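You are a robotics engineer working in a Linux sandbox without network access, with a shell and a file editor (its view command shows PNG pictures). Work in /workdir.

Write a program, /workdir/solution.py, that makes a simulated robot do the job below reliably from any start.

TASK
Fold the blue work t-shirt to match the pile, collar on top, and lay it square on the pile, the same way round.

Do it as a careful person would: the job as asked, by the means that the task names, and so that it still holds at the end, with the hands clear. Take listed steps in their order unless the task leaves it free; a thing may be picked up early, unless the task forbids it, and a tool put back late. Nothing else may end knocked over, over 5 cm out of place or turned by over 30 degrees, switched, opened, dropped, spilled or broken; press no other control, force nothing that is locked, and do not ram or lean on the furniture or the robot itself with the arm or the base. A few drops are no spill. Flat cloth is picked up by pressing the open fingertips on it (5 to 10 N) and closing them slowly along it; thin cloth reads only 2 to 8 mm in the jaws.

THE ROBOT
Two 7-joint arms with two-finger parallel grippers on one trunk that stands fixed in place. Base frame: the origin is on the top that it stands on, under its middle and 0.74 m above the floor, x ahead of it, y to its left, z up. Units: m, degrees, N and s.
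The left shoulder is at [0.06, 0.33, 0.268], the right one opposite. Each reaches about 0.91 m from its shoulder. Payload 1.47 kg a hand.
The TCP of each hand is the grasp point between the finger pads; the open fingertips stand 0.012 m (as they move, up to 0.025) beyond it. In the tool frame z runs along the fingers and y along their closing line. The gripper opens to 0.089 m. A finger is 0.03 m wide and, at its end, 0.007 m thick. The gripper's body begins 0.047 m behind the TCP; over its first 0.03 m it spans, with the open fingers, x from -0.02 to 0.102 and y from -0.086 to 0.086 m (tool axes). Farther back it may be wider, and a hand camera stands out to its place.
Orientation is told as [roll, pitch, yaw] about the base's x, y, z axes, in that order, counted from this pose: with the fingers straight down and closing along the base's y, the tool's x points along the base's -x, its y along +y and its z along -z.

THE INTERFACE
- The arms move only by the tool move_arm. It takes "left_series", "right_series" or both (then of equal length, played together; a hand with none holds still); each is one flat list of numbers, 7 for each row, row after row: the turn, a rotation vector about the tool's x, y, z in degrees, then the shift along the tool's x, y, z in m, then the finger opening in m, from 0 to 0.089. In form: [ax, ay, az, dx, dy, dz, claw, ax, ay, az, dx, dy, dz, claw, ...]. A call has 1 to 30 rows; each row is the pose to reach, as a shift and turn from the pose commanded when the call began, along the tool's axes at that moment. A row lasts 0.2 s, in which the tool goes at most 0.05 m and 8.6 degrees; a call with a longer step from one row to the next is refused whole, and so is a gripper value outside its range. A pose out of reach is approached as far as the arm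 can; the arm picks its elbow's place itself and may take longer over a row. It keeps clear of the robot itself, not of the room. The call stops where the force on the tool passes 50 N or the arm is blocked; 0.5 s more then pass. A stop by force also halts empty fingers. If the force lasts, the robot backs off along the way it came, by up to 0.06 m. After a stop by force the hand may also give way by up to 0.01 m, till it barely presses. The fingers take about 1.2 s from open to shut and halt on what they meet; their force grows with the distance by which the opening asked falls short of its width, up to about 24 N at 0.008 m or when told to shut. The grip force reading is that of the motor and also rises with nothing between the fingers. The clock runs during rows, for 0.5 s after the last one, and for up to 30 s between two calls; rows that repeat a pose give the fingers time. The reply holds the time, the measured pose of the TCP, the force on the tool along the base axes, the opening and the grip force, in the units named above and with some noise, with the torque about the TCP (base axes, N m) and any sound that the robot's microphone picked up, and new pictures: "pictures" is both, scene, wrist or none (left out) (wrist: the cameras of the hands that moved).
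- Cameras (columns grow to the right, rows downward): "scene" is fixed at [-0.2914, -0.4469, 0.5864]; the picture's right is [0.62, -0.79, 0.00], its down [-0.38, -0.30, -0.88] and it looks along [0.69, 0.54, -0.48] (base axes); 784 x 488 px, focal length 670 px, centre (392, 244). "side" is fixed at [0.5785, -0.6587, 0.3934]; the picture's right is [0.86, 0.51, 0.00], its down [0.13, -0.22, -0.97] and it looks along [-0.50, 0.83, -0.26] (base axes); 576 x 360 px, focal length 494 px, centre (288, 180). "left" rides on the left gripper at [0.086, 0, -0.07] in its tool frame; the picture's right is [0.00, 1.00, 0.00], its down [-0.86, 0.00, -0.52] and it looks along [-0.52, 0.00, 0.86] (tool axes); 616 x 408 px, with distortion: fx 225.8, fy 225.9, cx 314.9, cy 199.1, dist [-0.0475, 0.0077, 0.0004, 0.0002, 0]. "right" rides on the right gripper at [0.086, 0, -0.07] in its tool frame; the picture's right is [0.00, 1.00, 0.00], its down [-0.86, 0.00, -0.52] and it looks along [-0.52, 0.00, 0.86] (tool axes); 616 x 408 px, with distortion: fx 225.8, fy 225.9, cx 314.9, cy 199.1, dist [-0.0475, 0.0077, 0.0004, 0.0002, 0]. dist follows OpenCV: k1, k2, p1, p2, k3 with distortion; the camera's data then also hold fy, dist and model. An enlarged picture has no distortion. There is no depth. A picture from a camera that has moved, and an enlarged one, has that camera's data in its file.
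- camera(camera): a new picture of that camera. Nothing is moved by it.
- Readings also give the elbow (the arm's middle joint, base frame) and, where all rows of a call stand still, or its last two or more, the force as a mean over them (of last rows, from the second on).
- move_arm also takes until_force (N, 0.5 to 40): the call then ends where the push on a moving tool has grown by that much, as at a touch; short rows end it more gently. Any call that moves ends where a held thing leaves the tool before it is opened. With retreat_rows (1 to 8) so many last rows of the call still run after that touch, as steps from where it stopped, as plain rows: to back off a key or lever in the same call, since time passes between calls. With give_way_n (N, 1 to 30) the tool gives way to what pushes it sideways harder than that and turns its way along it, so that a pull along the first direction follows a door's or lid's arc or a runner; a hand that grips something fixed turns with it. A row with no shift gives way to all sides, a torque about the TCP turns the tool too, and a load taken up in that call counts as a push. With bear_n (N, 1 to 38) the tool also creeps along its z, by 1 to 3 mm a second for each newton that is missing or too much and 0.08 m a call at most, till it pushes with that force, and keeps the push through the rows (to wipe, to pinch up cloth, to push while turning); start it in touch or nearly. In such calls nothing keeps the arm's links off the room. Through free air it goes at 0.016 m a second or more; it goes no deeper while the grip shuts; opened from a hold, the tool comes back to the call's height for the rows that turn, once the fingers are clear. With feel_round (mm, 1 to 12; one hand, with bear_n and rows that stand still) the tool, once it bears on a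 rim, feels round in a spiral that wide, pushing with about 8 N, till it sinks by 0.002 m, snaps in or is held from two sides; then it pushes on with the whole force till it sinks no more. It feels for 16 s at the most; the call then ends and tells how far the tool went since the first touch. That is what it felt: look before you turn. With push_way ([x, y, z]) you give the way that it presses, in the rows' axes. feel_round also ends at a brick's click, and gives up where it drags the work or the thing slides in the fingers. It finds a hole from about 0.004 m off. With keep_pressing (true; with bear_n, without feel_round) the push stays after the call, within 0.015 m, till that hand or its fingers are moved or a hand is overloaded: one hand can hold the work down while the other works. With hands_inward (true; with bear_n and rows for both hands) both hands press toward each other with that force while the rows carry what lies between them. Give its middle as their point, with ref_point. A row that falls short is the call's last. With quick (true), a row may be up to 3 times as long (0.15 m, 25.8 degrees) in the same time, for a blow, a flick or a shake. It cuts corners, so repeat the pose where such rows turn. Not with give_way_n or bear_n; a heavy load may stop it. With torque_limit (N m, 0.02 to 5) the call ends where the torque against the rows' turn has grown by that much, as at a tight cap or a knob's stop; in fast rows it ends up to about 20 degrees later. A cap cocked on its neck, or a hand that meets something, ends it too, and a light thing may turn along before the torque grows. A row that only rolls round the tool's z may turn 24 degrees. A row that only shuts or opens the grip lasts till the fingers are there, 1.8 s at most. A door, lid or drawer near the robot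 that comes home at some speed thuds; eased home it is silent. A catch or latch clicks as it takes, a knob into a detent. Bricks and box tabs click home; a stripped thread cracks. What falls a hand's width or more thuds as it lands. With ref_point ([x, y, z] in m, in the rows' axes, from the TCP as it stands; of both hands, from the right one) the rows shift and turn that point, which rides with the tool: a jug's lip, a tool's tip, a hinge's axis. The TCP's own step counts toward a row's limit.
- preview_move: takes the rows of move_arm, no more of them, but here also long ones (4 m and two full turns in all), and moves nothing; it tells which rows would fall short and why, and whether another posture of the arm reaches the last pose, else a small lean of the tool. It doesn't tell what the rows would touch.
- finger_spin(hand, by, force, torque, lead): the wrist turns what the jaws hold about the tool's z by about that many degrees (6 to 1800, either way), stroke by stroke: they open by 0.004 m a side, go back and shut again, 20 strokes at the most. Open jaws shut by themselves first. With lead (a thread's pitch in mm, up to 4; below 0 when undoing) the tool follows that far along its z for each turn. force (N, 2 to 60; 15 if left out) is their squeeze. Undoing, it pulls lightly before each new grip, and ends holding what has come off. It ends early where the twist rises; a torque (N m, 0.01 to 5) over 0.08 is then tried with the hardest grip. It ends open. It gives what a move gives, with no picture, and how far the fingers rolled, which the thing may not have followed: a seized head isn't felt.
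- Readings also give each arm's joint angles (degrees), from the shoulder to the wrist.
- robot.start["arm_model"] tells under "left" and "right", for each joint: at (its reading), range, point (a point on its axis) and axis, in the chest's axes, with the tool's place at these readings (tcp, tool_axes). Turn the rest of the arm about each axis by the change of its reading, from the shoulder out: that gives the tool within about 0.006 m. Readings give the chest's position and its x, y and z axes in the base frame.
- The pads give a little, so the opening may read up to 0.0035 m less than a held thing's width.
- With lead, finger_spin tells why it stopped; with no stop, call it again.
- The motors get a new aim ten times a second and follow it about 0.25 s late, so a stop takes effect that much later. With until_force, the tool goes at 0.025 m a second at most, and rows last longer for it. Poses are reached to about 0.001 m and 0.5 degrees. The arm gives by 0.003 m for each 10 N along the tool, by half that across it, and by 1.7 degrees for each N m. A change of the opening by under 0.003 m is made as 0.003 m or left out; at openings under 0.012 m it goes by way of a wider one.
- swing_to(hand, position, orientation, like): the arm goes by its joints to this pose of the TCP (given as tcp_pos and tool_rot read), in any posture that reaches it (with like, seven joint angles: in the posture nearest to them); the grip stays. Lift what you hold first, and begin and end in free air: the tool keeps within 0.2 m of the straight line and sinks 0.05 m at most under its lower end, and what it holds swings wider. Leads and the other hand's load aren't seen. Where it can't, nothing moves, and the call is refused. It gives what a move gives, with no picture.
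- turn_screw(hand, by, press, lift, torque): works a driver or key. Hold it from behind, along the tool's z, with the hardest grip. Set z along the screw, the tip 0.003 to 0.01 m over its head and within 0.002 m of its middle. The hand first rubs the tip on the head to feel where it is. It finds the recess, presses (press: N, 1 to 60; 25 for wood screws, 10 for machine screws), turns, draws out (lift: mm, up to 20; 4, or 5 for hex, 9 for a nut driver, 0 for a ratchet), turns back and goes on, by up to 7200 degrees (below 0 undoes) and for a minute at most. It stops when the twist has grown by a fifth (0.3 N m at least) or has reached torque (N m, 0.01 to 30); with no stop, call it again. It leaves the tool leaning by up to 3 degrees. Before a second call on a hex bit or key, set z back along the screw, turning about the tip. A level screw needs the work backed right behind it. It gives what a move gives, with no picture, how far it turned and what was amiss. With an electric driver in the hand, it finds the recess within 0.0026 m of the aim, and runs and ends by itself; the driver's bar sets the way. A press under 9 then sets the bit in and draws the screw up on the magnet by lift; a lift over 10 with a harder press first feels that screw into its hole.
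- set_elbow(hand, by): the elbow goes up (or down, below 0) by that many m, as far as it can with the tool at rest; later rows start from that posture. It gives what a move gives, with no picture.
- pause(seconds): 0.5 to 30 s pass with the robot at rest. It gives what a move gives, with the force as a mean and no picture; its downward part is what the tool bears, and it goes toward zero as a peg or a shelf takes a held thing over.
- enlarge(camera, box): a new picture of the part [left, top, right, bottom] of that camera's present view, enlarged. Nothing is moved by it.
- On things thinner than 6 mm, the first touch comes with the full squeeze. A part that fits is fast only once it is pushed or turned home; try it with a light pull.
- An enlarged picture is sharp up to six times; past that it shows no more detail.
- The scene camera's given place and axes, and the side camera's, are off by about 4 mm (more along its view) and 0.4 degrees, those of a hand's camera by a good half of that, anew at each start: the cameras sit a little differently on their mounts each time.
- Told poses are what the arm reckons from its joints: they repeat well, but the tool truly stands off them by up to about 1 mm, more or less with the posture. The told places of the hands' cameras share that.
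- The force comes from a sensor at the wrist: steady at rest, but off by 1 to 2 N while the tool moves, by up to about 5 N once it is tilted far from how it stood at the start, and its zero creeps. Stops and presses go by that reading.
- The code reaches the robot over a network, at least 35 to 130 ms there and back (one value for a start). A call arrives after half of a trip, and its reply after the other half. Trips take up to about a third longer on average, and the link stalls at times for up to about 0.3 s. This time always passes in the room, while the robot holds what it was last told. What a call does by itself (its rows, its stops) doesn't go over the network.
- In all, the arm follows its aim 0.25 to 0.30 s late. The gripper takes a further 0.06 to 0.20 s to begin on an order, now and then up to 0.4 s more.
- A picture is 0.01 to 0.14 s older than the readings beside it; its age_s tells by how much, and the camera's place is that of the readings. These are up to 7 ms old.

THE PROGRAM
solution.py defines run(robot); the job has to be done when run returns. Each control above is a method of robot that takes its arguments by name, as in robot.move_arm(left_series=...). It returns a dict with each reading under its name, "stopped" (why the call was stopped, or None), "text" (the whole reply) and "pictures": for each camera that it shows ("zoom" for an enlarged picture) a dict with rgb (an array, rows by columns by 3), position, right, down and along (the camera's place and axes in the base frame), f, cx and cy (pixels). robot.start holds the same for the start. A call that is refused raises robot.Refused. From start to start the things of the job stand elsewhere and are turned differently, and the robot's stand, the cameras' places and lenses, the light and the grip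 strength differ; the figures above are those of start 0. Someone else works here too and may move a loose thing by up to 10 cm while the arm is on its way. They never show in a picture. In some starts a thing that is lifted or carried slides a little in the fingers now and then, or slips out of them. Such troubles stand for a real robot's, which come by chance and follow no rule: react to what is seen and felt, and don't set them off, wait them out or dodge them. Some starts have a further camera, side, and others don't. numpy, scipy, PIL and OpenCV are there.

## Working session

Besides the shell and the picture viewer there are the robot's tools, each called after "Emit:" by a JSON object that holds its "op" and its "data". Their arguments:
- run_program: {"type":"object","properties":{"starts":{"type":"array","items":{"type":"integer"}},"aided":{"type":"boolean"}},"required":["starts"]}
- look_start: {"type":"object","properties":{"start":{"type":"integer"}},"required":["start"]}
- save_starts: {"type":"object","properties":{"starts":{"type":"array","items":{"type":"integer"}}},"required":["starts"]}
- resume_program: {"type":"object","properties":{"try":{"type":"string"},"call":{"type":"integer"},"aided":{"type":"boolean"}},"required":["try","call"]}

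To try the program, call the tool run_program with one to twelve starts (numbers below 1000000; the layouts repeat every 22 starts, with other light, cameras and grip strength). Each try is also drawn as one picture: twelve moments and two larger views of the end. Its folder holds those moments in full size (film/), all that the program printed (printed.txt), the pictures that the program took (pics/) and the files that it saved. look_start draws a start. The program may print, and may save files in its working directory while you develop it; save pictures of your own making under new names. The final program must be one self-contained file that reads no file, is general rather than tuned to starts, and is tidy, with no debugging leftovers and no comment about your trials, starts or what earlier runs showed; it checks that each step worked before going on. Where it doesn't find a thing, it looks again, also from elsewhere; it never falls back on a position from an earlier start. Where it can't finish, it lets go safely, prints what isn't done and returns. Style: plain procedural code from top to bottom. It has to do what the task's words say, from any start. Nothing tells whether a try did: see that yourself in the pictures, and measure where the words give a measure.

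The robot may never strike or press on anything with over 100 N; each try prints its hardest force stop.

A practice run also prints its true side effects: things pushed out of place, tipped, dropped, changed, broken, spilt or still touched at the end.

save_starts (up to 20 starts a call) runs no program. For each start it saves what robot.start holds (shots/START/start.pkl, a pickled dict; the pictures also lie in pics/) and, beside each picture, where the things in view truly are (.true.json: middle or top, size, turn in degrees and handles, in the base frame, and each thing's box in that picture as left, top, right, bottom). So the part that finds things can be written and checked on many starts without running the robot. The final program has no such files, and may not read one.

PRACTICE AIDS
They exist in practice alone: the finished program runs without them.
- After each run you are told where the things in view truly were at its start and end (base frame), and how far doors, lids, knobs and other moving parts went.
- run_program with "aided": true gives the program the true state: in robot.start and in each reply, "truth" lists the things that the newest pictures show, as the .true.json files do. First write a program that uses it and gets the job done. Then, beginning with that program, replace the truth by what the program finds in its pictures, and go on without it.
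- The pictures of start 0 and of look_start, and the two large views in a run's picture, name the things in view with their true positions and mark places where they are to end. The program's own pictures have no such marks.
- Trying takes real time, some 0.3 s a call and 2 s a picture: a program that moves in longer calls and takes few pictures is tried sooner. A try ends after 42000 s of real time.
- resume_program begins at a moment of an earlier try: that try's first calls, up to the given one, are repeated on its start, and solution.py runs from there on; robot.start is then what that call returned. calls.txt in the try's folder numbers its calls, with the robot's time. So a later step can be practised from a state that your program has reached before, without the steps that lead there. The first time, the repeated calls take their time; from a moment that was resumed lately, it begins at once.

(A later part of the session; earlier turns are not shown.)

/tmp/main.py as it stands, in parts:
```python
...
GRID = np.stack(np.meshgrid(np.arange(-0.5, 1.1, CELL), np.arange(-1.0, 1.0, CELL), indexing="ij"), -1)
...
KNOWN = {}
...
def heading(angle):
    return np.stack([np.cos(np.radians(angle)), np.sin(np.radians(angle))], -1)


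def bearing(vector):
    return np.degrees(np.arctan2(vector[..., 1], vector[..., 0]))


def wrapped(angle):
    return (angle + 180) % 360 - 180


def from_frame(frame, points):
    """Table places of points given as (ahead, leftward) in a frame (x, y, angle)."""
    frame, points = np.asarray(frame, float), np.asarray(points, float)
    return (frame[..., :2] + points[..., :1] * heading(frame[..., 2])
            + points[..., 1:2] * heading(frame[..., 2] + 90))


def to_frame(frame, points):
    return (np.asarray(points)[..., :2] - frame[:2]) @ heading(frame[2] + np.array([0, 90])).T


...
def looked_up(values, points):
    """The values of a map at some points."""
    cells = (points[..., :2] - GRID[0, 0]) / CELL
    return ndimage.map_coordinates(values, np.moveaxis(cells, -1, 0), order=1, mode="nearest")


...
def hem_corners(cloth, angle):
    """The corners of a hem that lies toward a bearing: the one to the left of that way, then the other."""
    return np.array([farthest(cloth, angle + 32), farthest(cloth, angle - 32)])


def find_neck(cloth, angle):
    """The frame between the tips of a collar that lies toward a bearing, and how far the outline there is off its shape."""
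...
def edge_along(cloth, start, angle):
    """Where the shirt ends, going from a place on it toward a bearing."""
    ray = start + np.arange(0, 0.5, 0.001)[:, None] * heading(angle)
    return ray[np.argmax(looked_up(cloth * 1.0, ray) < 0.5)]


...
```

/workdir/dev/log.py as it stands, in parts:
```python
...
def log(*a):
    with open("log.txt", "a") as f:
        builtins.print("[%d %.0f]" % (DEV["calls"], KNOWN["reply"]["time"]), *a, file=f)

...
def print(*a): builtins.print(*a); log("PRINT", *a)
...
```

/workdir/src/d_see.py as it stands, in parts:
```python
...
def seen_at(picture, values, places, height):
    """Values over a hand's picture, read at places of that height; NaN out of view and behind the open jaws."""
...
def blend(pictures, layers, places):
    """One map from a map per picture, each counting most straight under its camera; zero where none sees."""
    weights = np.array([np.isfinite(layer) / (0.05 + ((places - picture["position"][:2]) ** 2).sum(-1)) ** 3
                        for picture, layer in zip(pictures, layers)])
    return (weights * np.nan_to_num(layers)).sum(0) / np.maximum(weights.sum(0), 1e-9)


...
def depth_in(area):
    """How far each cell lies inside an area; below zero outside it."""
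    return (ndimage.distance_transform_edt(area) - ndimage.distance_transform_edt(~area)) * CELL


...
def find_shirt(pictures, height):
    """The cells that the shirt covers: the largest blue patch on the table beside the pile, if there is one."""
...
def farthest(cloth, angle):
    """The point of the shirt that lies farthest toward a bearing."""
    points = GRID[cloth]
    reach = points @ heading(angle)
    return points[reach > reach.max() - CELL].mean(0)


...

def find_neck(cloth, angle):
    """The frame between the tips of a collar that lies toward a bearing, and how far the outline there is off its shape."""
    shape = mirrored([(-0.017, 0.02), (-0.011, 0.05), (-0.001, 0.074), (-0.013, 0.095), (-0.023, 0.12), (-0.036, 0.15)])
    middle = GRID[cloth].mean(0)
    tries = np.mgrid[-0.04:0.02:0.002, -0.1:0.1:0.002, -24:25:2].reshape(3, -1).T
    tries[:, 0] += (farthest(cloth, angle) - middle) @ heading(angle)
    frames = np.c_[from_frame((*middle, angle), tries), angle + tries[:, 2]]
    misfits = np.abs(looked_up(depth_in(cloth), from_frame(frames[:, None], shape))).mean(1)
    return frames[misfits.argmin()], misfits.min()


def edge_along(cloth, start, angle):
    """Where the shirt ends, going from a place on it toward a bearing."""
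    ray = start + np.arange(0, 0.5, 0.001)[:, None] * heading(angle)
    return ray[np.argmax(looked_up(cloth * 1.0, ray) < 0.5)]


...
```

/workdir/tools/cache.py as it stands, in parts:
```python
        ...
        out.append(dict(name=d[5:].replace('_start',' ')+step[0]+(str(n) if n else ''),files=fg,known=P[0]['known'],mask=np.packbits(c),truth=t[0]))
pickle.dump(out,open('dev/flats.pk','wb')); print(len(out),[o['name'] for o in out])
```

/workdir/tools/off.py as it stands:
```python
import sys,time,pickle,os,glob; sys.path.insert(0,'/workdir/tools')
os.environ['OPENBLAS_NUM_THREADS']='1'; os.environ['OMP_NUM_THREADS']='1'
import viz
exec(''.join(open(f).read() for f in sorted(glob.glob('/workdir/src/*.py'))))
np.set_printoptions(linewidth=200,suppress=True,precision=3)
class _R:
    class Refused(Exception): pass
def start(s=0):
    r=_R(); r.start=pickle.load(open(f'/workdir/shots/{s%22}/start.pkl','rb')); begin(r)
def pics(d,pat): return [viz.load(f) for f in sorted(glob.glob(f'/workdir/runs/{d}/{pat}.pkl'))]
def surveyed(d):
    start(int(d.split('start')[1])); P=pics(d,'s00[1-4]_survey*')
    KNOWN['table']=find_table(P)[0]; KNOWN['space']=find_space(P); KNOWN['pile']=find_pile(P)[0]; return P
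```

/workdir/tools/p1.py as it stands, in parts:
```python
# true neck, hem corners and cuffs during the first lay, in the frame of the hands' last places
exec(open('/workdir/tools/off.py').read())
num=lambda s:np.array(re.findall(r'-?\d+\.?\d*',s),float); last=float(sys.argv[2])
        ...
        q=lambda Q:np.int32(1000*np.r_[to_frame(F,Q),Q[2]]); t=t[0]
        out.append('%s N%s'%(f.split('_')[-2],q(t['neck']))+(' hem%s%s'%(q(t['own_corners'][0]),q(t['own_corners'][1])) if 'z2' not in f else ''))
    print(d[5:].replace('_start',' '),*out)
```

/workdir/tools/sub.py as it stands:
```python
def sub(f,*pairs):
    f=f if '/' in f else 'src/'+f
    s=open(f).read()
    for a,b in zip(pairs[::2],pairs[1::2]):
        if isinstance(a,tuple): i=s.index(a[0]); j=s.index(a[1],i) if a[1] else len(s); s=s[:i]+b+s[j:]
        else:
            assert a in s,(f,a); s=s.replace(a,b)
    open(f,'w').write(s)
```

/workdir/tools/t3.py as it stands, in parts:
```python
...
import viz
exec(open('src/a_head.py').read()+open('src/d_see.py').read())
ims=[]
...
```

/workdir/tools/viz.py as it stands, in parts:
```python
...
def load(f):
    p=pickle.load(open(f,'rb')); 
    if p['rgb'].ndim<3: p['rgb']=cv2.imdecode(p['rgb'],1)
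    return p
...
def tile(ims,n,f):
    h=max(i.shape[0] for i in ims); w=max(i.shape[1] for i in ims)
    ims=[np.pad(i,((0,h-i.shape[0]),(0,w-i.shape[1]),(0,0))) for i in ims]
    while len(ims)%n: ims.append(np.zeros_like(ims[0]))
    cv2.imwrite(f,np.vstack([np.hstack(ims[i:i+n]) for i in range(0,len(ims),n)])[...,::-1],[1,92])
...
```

View /workdir/view/b.jpg

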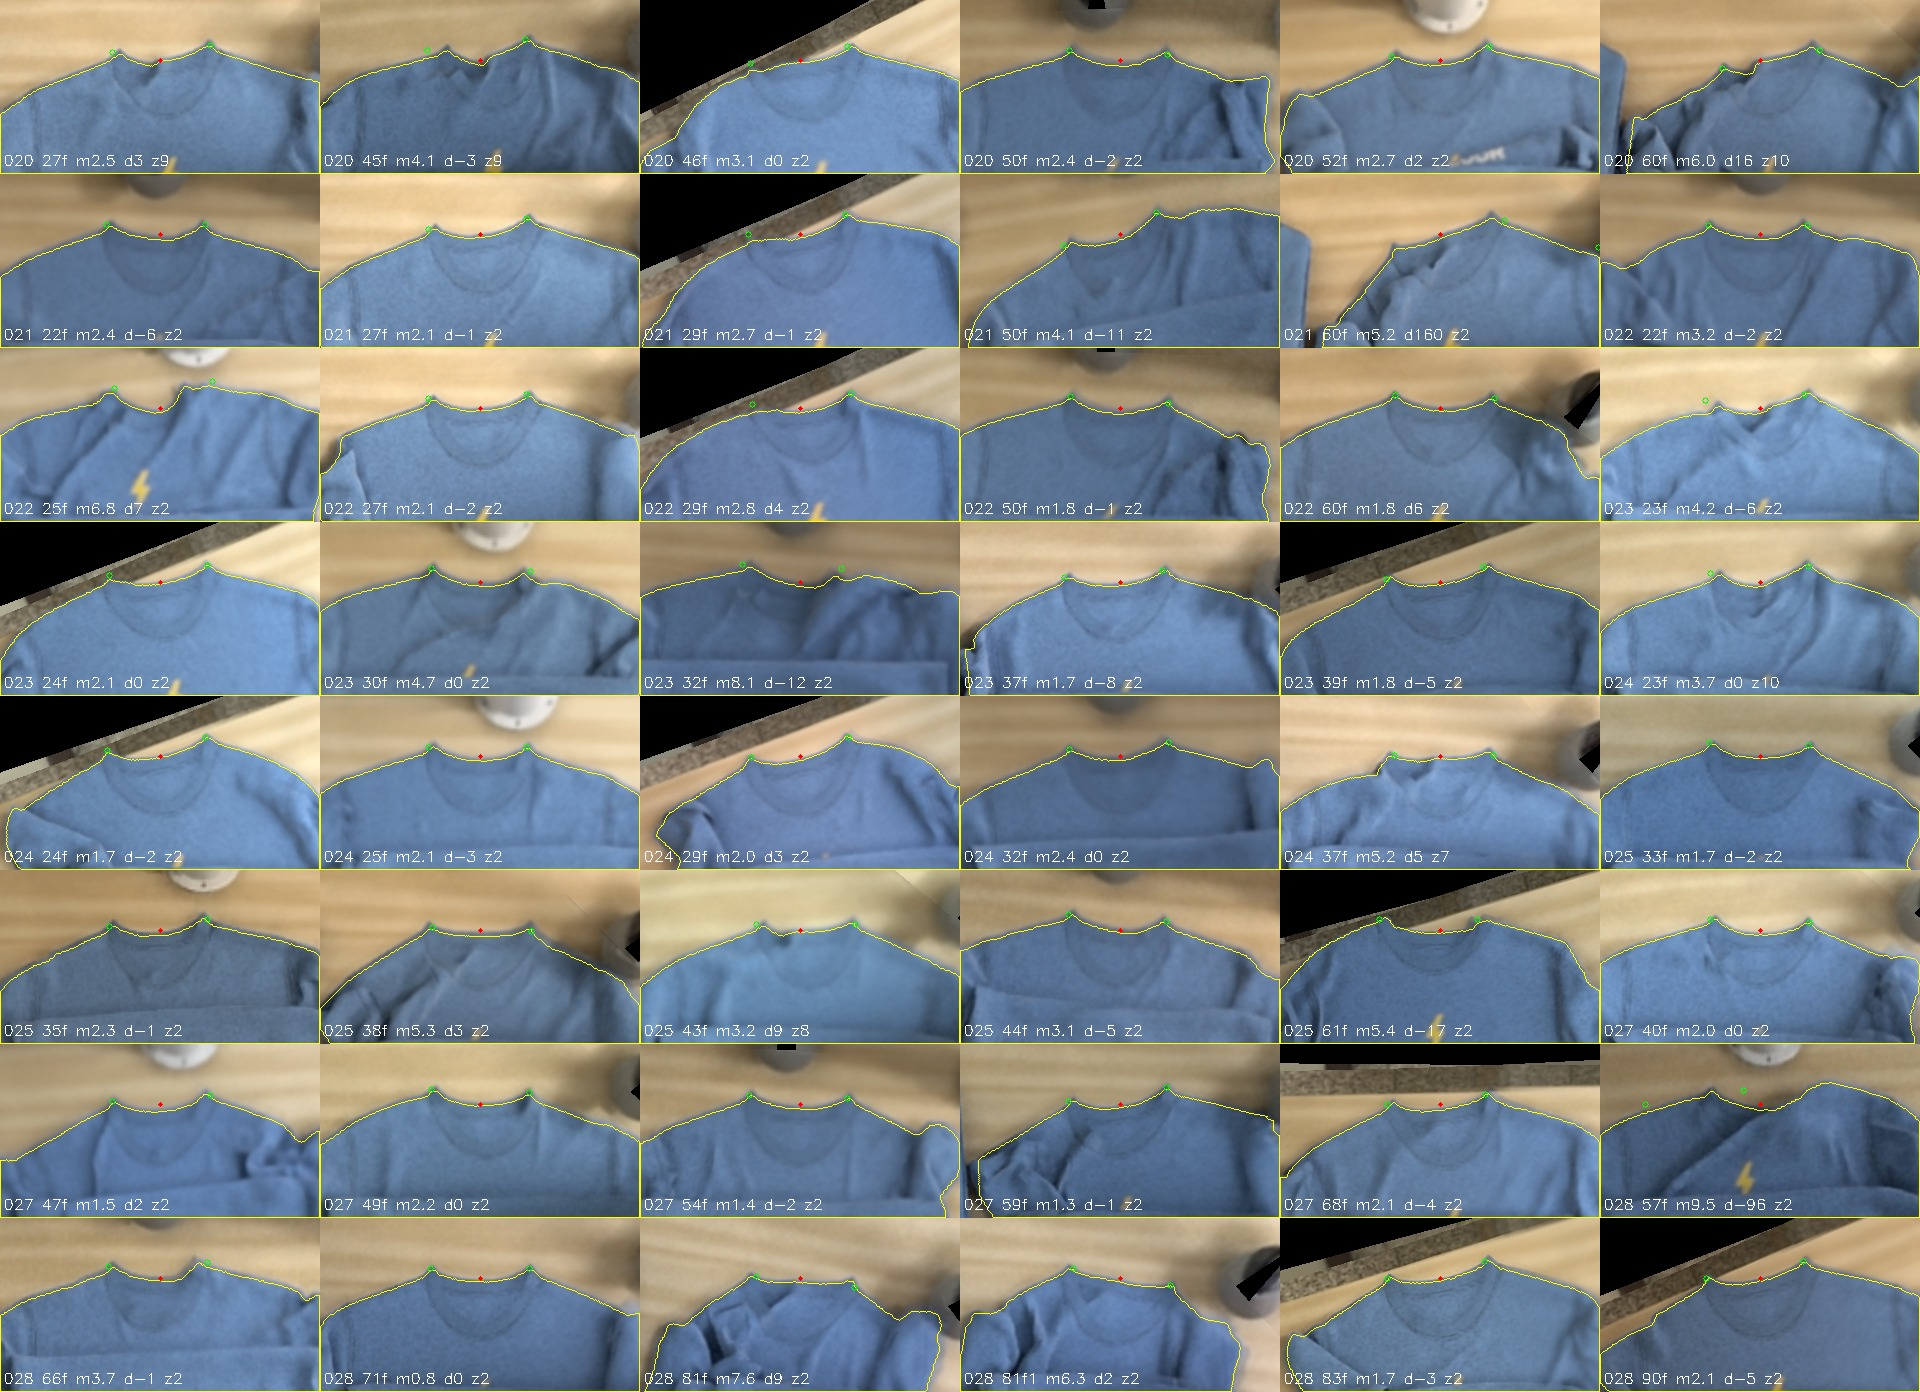

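```bash
cd /workdir && cat > /tmp/shape.py <<'E'
exec(open('/workdir/tools/off.py').read())
R=[]
S=np.array([0,.02,.035,.05,.06,.072,.085,.1,.12,.15,.18,.2])
for o in pickle.load(open('dev/flats.pk','rb')):
    if not re.search('f$',o['name']): continue
    c=np.unpackbits(o['mask']).reshape(GRID.shape[:2])>0; t=o['truth']; oc=np.array(t['own_corners']); a=bearing(oc[0]-oc[1])-90
    N,m=find_neck(c,a)
    co=hem_corners(c,a+180); col=bearing(co[0]-co[1])+90; F=np.array([*GRID[c].mean(0),col]); q=to_frame(F,GRID[c]); top=q[q[:,0]>q[:,0].max()-.2]
    print(o['name'],'neck from centroid %d, from top part %d'%(1000*to_frame(F,t['neck'])[1],1000*(to_frame(F,t['neck'])[1]-top[:,1].mean())),'turn %d'%wrapped(N[2]-col),end=' | ')
    if m<.0024:
        for sg in (1,-1): R.append([to_frame(N,edge_along(c,from_frame(N,(-.1,sg*s)),N[2]))[0] for s in S])
print(); print(S*1000); print(np.median(R,0)*1000); print(np.std(R,0)*1000)
E
python3 /tmp/shape.py
```

```text
020 27f neck from centroid 20, from top part 16 turn 3 | 020 45f neck from centroid 15, from top part 15 turn 6 | 020 46f neck from centroid 27, from top part 25 turn 5 | 020 50f neck from centroid -28, from top part -30 turn -3 | 020 52f neck from centroid 20, from top part 32 turn 6 | 020 60f neck from centroid 42, from top part 48 turn 9 | 021 22f neck from centroid 5, from top part 6 turn 0 | 021 27f neck from centroid 27, from top part 28 turn 5 | 021 29f neck from centroid 43, from top part 43 turn 8 | 021 50f neck from centroid 41, from top part 45 turn 12 | 021 60f neck from centroid 59, from top part 71 turn -18 | 022 22f neck from centroid 4, from top part 5 turn 0 | 022 25f neck from centroid 1, from top part 1 turn 4 | 022 27f neck from centroid 21, from top part 11 turn 3 | 022 29f neck from centroid 33, from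 top part 28 turn 4 | 022 50f neck from centroid -35, from top part -41 turn -4 | 022 60f neck from centroid -10, from top part -12 turn -2 | 023 23f neck from centroid 8, from top part 6 turn 3 | 023 24f neck from centroid 36, from top part 35 turn 5 | 023 30f neck from centroid -8, from top part -10 turn -1 | 023 32f neck from centroid -18, from top part -17 turn -2 | 023 37f neck from centroid 30, from top part 30 turn 2 | 023 39f neck from centroid 11, from top part 8 turn 4 | 024 23f neck from centroid 4, from top part 9 turn 3 | 024 24f neck from centroid 59, from top part 38 turn 8 | 024 25f neck from centroid 11, from top part 8 turn 0 | 024 29f neck from centroid 56, from top part 50 turn 9 | 024 32f neck from centroid -1, from top part -3 turn 1 | 024 37f neck from centroid 4, from top part 6 turn 1 | 025 33f neck from centroid -13, from top part -19 turn -2 | 025 35f neck from centroid 22, from top part 23 turn 3 | 025 38f neck from centroid 1, from top part 6 turn -1 | 025 43f neck from centroid 5, from top part 5 turn 0 | 025 44f neck from centroid -12, from top part -16 turn -3 | 025 61f neck from centroid -2, from top part -6 turn 0 | 027 40f neck from centroid -18, from top part -24 turn -2 | 027 47f neck from centroid 13, from top part 14 turn 2 | 027 49f neck from centroid 4, from top part 2 turn -2 | 027 54f neck from centroid -14, from top part -10 turn 0 | 027 59f neck from centroid 41, from top part 35 turn 7 | 027 68f neck from centroid 12, from top part 18 turn 5 | 028 57f neck from centroid -12, from top part -14 turn 4 | 028 66f neck from centroid 8, from top part 8 turn 0 | 028 71f neck from centroid 11, from top part 2 turn 0 | 028 81f neck from centroid 7, from top part 3 turn -2 | 028 83f neck from centroid 54, from top part 49 turn 9 | 028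 90f neck from centroid 46, from top part 41 turn 9 | 
[  0.  20.  35.  50.  60.  72.  85. 100. 120. 150. 180. 200.]
[-18.  -17.  -14.  -10.   -5.5  -0.   -8.5 -15.  -22.  -34.  -47.  -55. ]
[ 1.443  1.329  1.747  1.791  2.513  1.849  2.324  1.391  1.715  2.626  5.389 10.511]
```

```bash
cd /workdir && cat > /tmp/e.py <<'E'
exec(open('/workdir/tools/sub.py').read())
sub('d_see.py',('def find_neck','def edge_along'),'''def find_shoulder(cloth, angle, sign):
    """The frame between the tips of a collar that lies toward a bearing, as told by the left (1) or the right (-1)
    shoulder, and how far the outline of that shoulder is off its shape."""
    shape = np.array([(-0.017, 0.02), (-0.01, 0.05), (-0.001, 0.072), (-0.009, 0.085), (-0.015, 0.1), (-0.022, 0.12),
                      (-0.032, 0.145), (-0.043, 0.17)]) * [1, sign]
    middle = GRID[cloth].mean(0)
    tries = np.mgrid[-0.05:0.02:0.001, -0.07:0.07:0.002, -20:21:2].reshape(3, -1).T
    tries[:, 0] += (farthest(cloth, angle) - middle) @ heading(angle)
    frames = np.c_[from_frame((*middle, angle), tries), angle + tries[:, 2]]
    misfits = np.sqrt((looked_up(depth_in(cloth), from_frame(frames[:, None], shape)) ** 2).mean(1))
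    return frames[misfits.argmin()], misfits.min()


def creases(pictures, cloth, place):
    """How sharply light and shade change on the cloth about a place."""
    lights = [seen_at(picture, np.log(picture["rgb"].sum(-1) + 30.0), GRID, 0.008) for picture in pictures]
    sharpness = blend(pictures, [np.abs(ndimage.gaussian_laplace(light, 2.5)) for light in lights], GRID)
    return np.percentile(sharpness[(depth_in(cloth) > 0.016) & (np.linalg.norm(GRID - place, axis=-1) < 0.045)], 95)


''')
E
python3 /tmp/e.py
cat > tools/necks.py <<'E'
# collar outlines: necks.py REGEX
exec(open('/workdir/tools/off.py').read())
ims=[]
for o in pickle.load(open('dev/flats.pk','rb')):
    if not re.search(sys.argv[1],o['name']): continue
    P=list(map(viz.load,o['files'])); KNOWN.update(o['known']); c=find_shirt(P,.004); t=o['truth']
    oc=np.array(t['own_corners']); a=bearing(oc[0]-oc[1])-90; F=np.array([*t['neck'][:2],a])
    res=.0015; U=from_frame(F,np.stack(np.meshgrid(np.arange(.07,-.16,-res),np.arange(.24,-.24,-res),indexing='ij'),-1))
    im=np.dstack([blend(P,[seen_at(p,p['rgb'][...,k]*1.,U,.004) for p in P],U) for k in range(3)]); im=np.uint8(np.clip(255*(im/255)**.8,0,255)).copy()
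    px=lambda q:np.int32((np.array([.07,.24])-q)/res)[::-1]
    cv2.circle(im,px(to_frame(F,t['neck'])),2,(255,0,0),-1)
    for sg in (1,-1):
        N,mis=find_shoulder(c,a,sg); pin=from_frame(N,(-.045,sg*.1175))
        cv2.circle(im,px(to_frame(F,from_frame(N,(0,sg*.072)))),2,(0,255,0),1); cv2.circle(im,px(to_frame(F,pin)),2,(255,255,0),1)
        cv2.putText(im,'m%.1f d%d c%.1f'%(mis*1000,1000*sg*to_frame(N,t['neck'])[1],1000*creases(P,c,pin)),(3 if sg>0 else 190,14),0,.5,(0,0,0),3)
        cv2.putText(im,'m%.1f d%d c%.1f'%(mis*1000,1000*sg*to_frame(N,t['neck'])[1],1000*creases(P,c,pin)),(3 if sg>0 else 190,14),0,.5,(255,255,255),1)
    cv2.putText(im,o['name'],(120,148),0,.5,(255,255,255),1)
    ims.append(im)
viz.tile(ims,6,'view/b.jpg')
E
time python3 tools/necks.py 'f$|81f1'
```

```text
real	1m13.305s
user	1m10.109s
sys	0m1.937s
```

View /workdir/view/b.jpg

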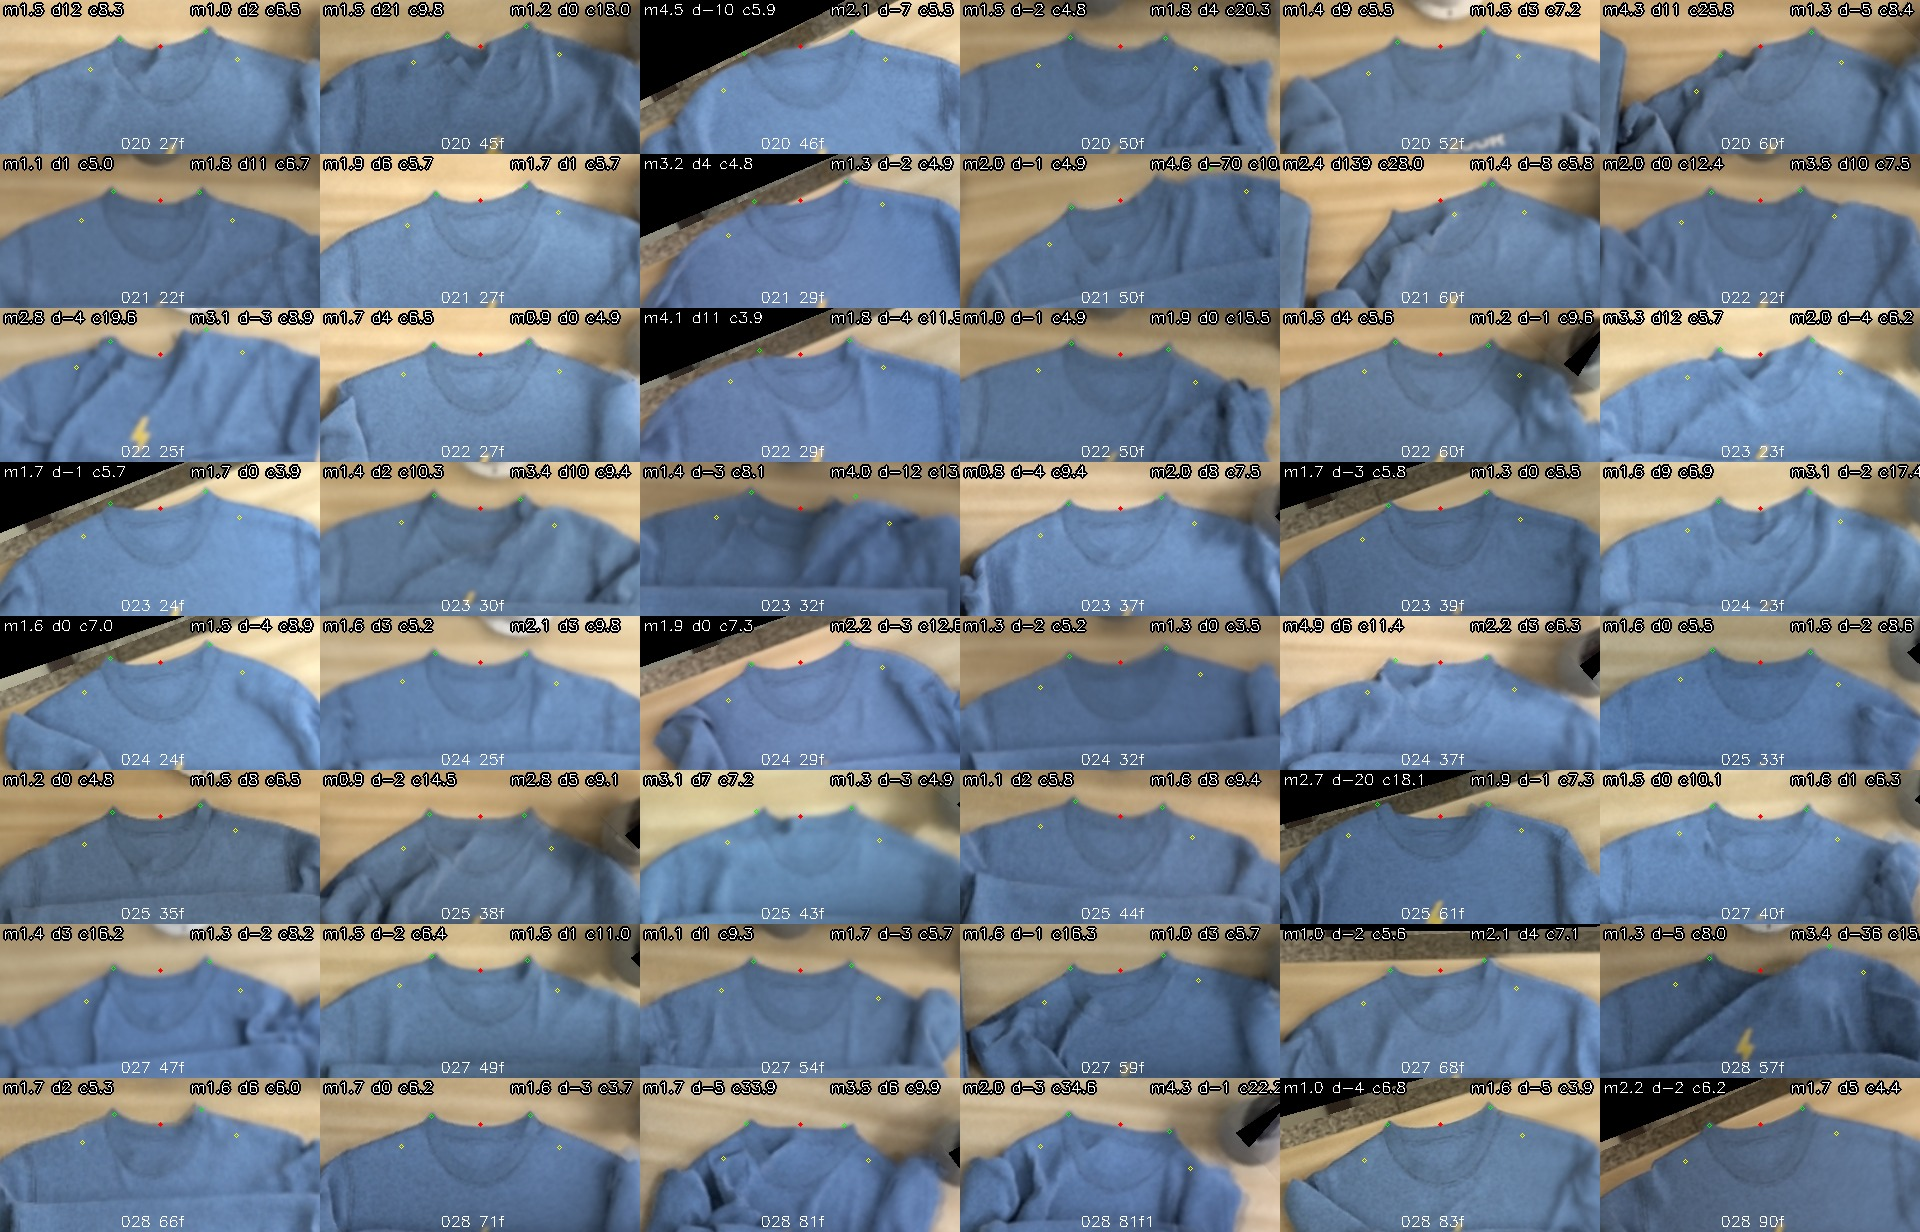

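```bash
cd /workdir && python3 tools/hangs.py '021_start60,025_start38,027_start59,028_start81,028_start57,028_start71' 's0(1[5-9]|2[0-3])_lay_flat_z(6|7|3)' 330 6 .4
```

```text
(no output)
```

View /workdir/view/c.jpg

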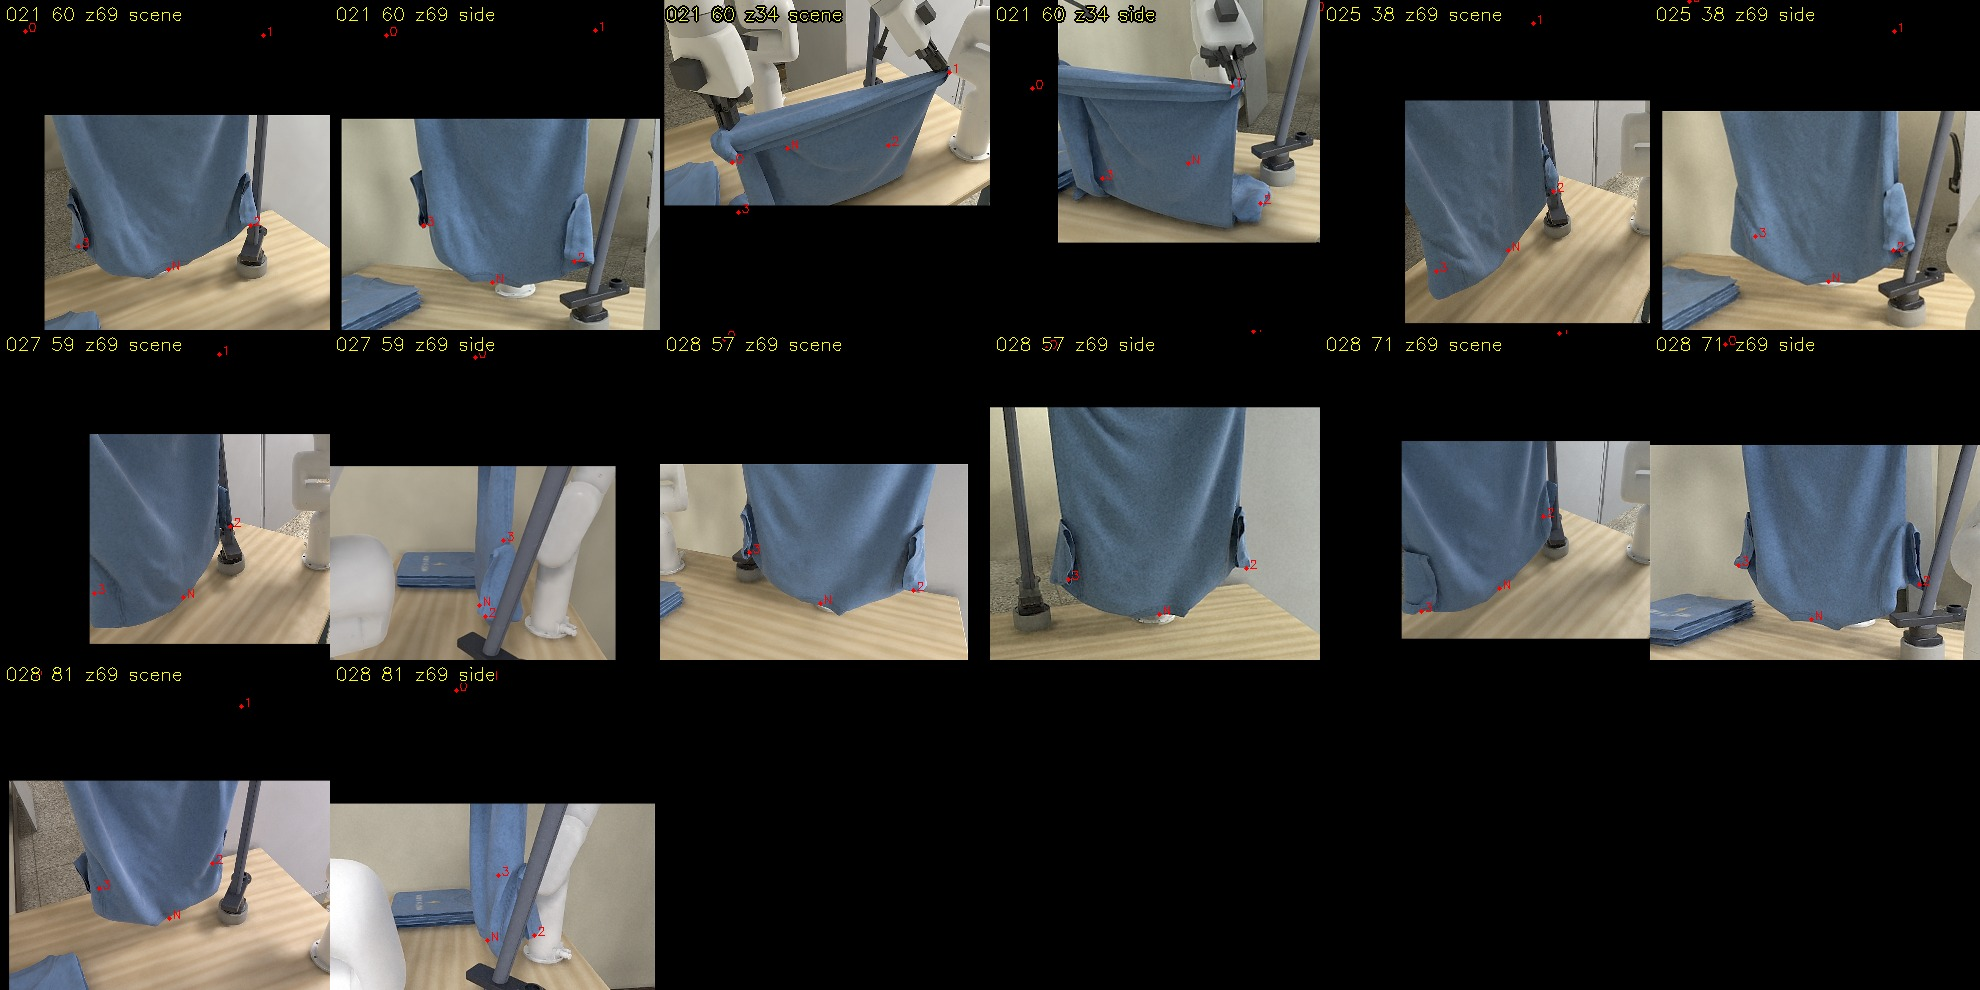

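```bash
cd /workdir && python3 tools/packs.py '026*,027*,028_start66,028_start71,028_start83,028_start90' 440 1 1; python3 tools/p4.py '026*,027*,028_start66,028_start71,028_start83,028_start90' | cut -c1-220; cat tools/p4.py
```

```text
runs/026_start33 pile [  0.582  -0.393 219.   ] measured off [ 0.    -0.002] -0.8
   z42_scene      N [231  18  85] C [184   4 266] hem [191  53 113] [143 -23 122]
   z27_scene      N [196  15  17] C [ 72  -4 141] hem [157  65  63] [113 -36  60]
   check_pile_rig N [172   4  61] C [-15  -6  73] hem [127  61  69] [ 94 -40  75]
   corners [-174 -136] [ 155 -134] [153 138] [-175  116] top 0.098
runs/027_start40 pile [  0.578  -0.443 218.   ] measured off [-0.003  0.   ] -0.1
   z42_scene      N [179   8  85] C [179   8 269] hem [175  71 109] [147 -25 125]
   z27_scene      N [183  10  61] C [ 71   4 145] hem [145  77  63] [131 -14  64]
   check_pile_rig N [163  -6  61] C [-21   0  75] hem [113  68  63] [107 -28  73]
   corners [-171 -134] [ 153 -112] [154 130] [-172  124] top 0.101
runs/027_start47 pile [  0.362  -0.247 185.   ] measured off [ 0.    -0.001] -0.4
   z41_scene      N [216  14  96] C [181   9 275] hem [170  66 113] [146   8 134]
   z27_scene      N [197  13  20] C [ 67  10 147] hem [134  79  60] [100   2  60]
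   check_pile_rig N [164   4  61] C [-21   6  77] hem [114  79  60] [79  3 67]
   corners [-162  133] [-165 -135] [ 160 -108] [153 135] top 0.107
runs/027_start49 pile [  0.547  -0.457 232.   ] measured off [ 0.003 -0.001] -0.1
   z41_scene      N [168 -16 104] C [151   4 278] hem [137 114 120] [151 -28 117]
   z28_scene      N [134 -19  61] C [ 62   9 155] hem [ 99 119  60] [109 -28  61]
   check_pile_rig N [131 -16  61] C [-23   9  80] hem [ 88 125  69] [100 -27  63]
   corners [-170  133] [-169 -115] [ 113 -136] [141 119] top 0.119
runs/027_start54 pile [  0.142  -0.569 181.   ] measured off [-0.004  0.002] -0.7
   z42_scene      N [206   7  94] C [179   4 267] hem [147  26 110] [169  -9 122]
   z28_scene      N [200  -1  20] C [ 69  -3 140] hem [145  82  64] [131 -27  62]
   check_pile_rig N [164 -12  60] C [-16  -2  75] hem [119  78  74] [114 -40  69]
   corners [-168  125] [-177 -123] [ 156 -130] [154 123] top 0.101
runs/027_start59 pile [  0.558  -0.352 230.   ] measured off [-0.001 -0.001] -0.5
   z42_scene      N [220  18  89] C [180  22 268] hem [148  80 129] [171 -14 112]
   z27_scene      N [200   7  10] C [ 69  13 139] hem [108  76  60] [125 -53  61]
   check_pile_rig N [178   3  61] C [-15  11  75] hem [87 74 60] [ 96 -60  62]
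   corners [-164  121] [-172 -125] [189 -66] [163 115] top 0.109
runs/027_start68 pile [ 0.225  0.575 -5.   ] measured off [-0.003 -0.002] -0.5
   z41_scene      N [223 -13 100] C [181  16 273] hem [180  71 104] [174   8 113]
   z26_scene      N [182 -18  58] C [ 64  -2 147] hem [142  64  60] [138  -8  62]
   check_pile_lef N [141 -40  60] C [-34  -9  76] hem [114  47  67] [104 -33  67]
   corners [-187 -118] [ 121 -154] [138  86] [-182  113] top 0.104
runs/028_start66 pile [  0.187  -0.591 178.   ] measured off [ 0.004 -0.001] -0.5
   z42_scene      N [171  -1  94] C [169   0 268] hem [162  54 101] [151 -37 117]
   z27_scene      N [177  -2  61] C [ 79  -8 143] hem [172  46  60] [136 -69  65]
   check_pile_rig N [155  13  62] C [-12   1  75] hem [134  82  69] [103 -58  71]
   corners [-173 -122] [ 133 -141] [156 114] [-160  137] top 0.109
runs/028_start71 pile [  0.547  -0.457 232.   ] measured off [-0.    -0.002] -0.1
   z42_scene      N [180   7  93] C [159  -1 269] hem [156  54 120] [153 -85  96]
   z27_scene      N [192  16  24] C [ 67  -2 141] hem [133  66  62] [ 167 -107   62]
   check_pile_rig N [163  -6  61] C [-17 -11  74] hem [115  56  61] [ 117 -124   83]
   corners [-179  123] [-176 -119] [ 149 -147] [155 116] top 0.101
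runs/028_start83 pile [0.251 0.57  5.   ] measured off [-0.     0.001] -0.5
   z41_scene      N [190  -1  99] C [163   5 275] hem [156  92 126] [162 -84 105]
   z26_scene      N [191  -3  26] C [ 62  -8 143] hem [132  84  61] [ 150 -105   60]
   check_pile_lef N [162  -7  61] C [-19 -12  74] hem [104  79  64] [ 119 -108   74]
   corners [-177  118] [-166 -127] [ 137 -147] [162 108] top 0.106
runs/028_start90 pile [ 0.225  0.575 -5.   ] measured off [0.001 0.002] -0.2
   z41_scene      N [193   6  86] C [165  18 270] hem [149  56 122] [135 -16 120]
   z27_scene      N [175   3  63] C [ 74  -3 145] hem [113  42  61] [130 -45  60]
   check_pile_lef N [167 -15  67] C [-14  -6  75] hem [103  46  64] [107 -58  64]
   corners [-157 -134] [ 165 -117] [170 104] [-165  115] top 0.103
# truth of neck and hem corners in the pile's frame through P4
exec(open('/workdir/tools/off.py').read())
for d in sorted(sum([glob.glob('runs/'+a) for a in sys.argv[1].split(',')],[])):
    fs=[f for f in sorted(glob.glob(d+'/s*.pkl')) if 'lay_on_pile' in f or 'square' in f or 'check' in f]
    if not fs: continue
    P=[pickle.load(open(f,'rb')) for f in fs]
    piles=[t for p in P for t in p['truth'] or [] if t['name'].startswith('folded')]
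    if not piles: continue
    t=max(piles,key=lambda t:t['centre'][2]); F=np.array([*t['centre'][:2],t['yaw']+90]); K=P[-1]['known']['pile']
    print(d,'pile',F,'measured off',to_frame(F,K),round(wrapped(K[2]-F[2]),1)); last=None
    for f,p in zip(fs,P):
        for t in p['truth'] or []:
            if t['name'].startswith('blue') and ('_z' in f or 'square' in f or 'check' in f):
                g=lambda q:np.round(np.r_[to_frame(F,np.array(q)),q[2]]*1000).astype(int)
                row=np.array([g(t['neck']),g(t['centre']),*map(g,t['own_corners'][:2])])
                if last is None or np.abs(row-last).max()>4: print('  ',f.split('/')[-1][5:-4].replace('lay_on_pile_','')[:14].ljust(14),'N',row[0],'C',row[1],'hem',row[2],row[3])
                last=row; T=t
    if last is not None: print('   corners',*[g(q)[:2] for q in T['corners']],'top',T['top_z'])
```

View /workdir/view/a.jpg

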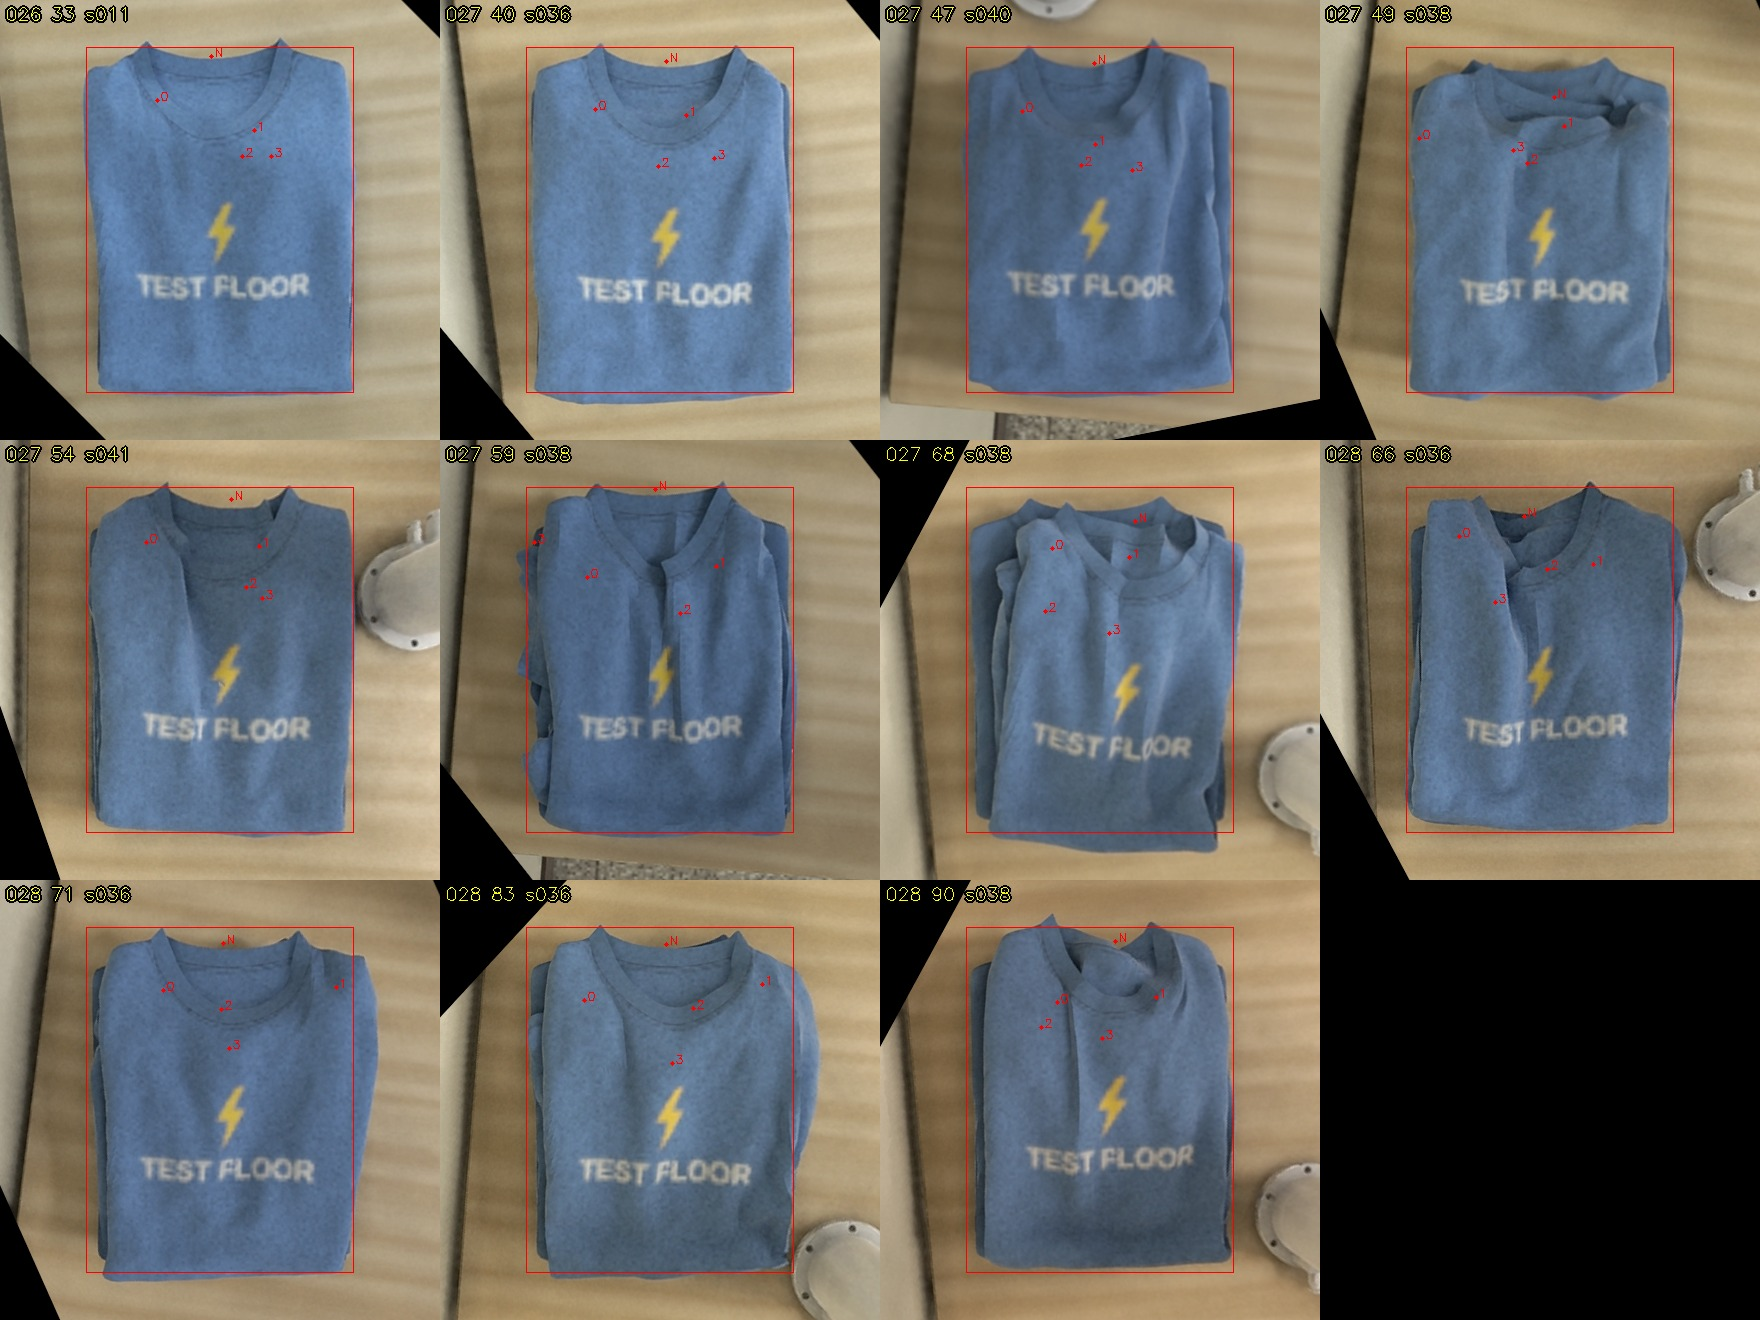

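```bash
cd /workdir && python3 tools/packs.py '026*,027_start47,028_start66,028_start83' 420 4 1; python3 - <<'E'
import pickle,glob
p=pickle.load(open(sorted(glob.glob('/workdir/runs/028_start83/s*check*'))[0],'rb'))
for t in p['truth']:
    if t['name'].startswith(('blue','folded')): print(t)
E
```

```text
{'name': 'blue work t-shirt', 'centre': [0.233, 0.556, 0.074], 'corners': [[0.064, 0.672, 0.066], [0.097, 0.429, 0.077], [0.4, 0.435, 0.057], [0.403, 0.692, 0.071]], 'top_z': 0.106, 'own_corners': [[0.348, 0.658, 0.064], [0.379, 0.473, 0.074], [0.349, 0.543, 0.074], [0.29, 0.561, 0.07]], 'lies_open': 0.28, 'neck': [0.413, 0.577, 0.061]}
```

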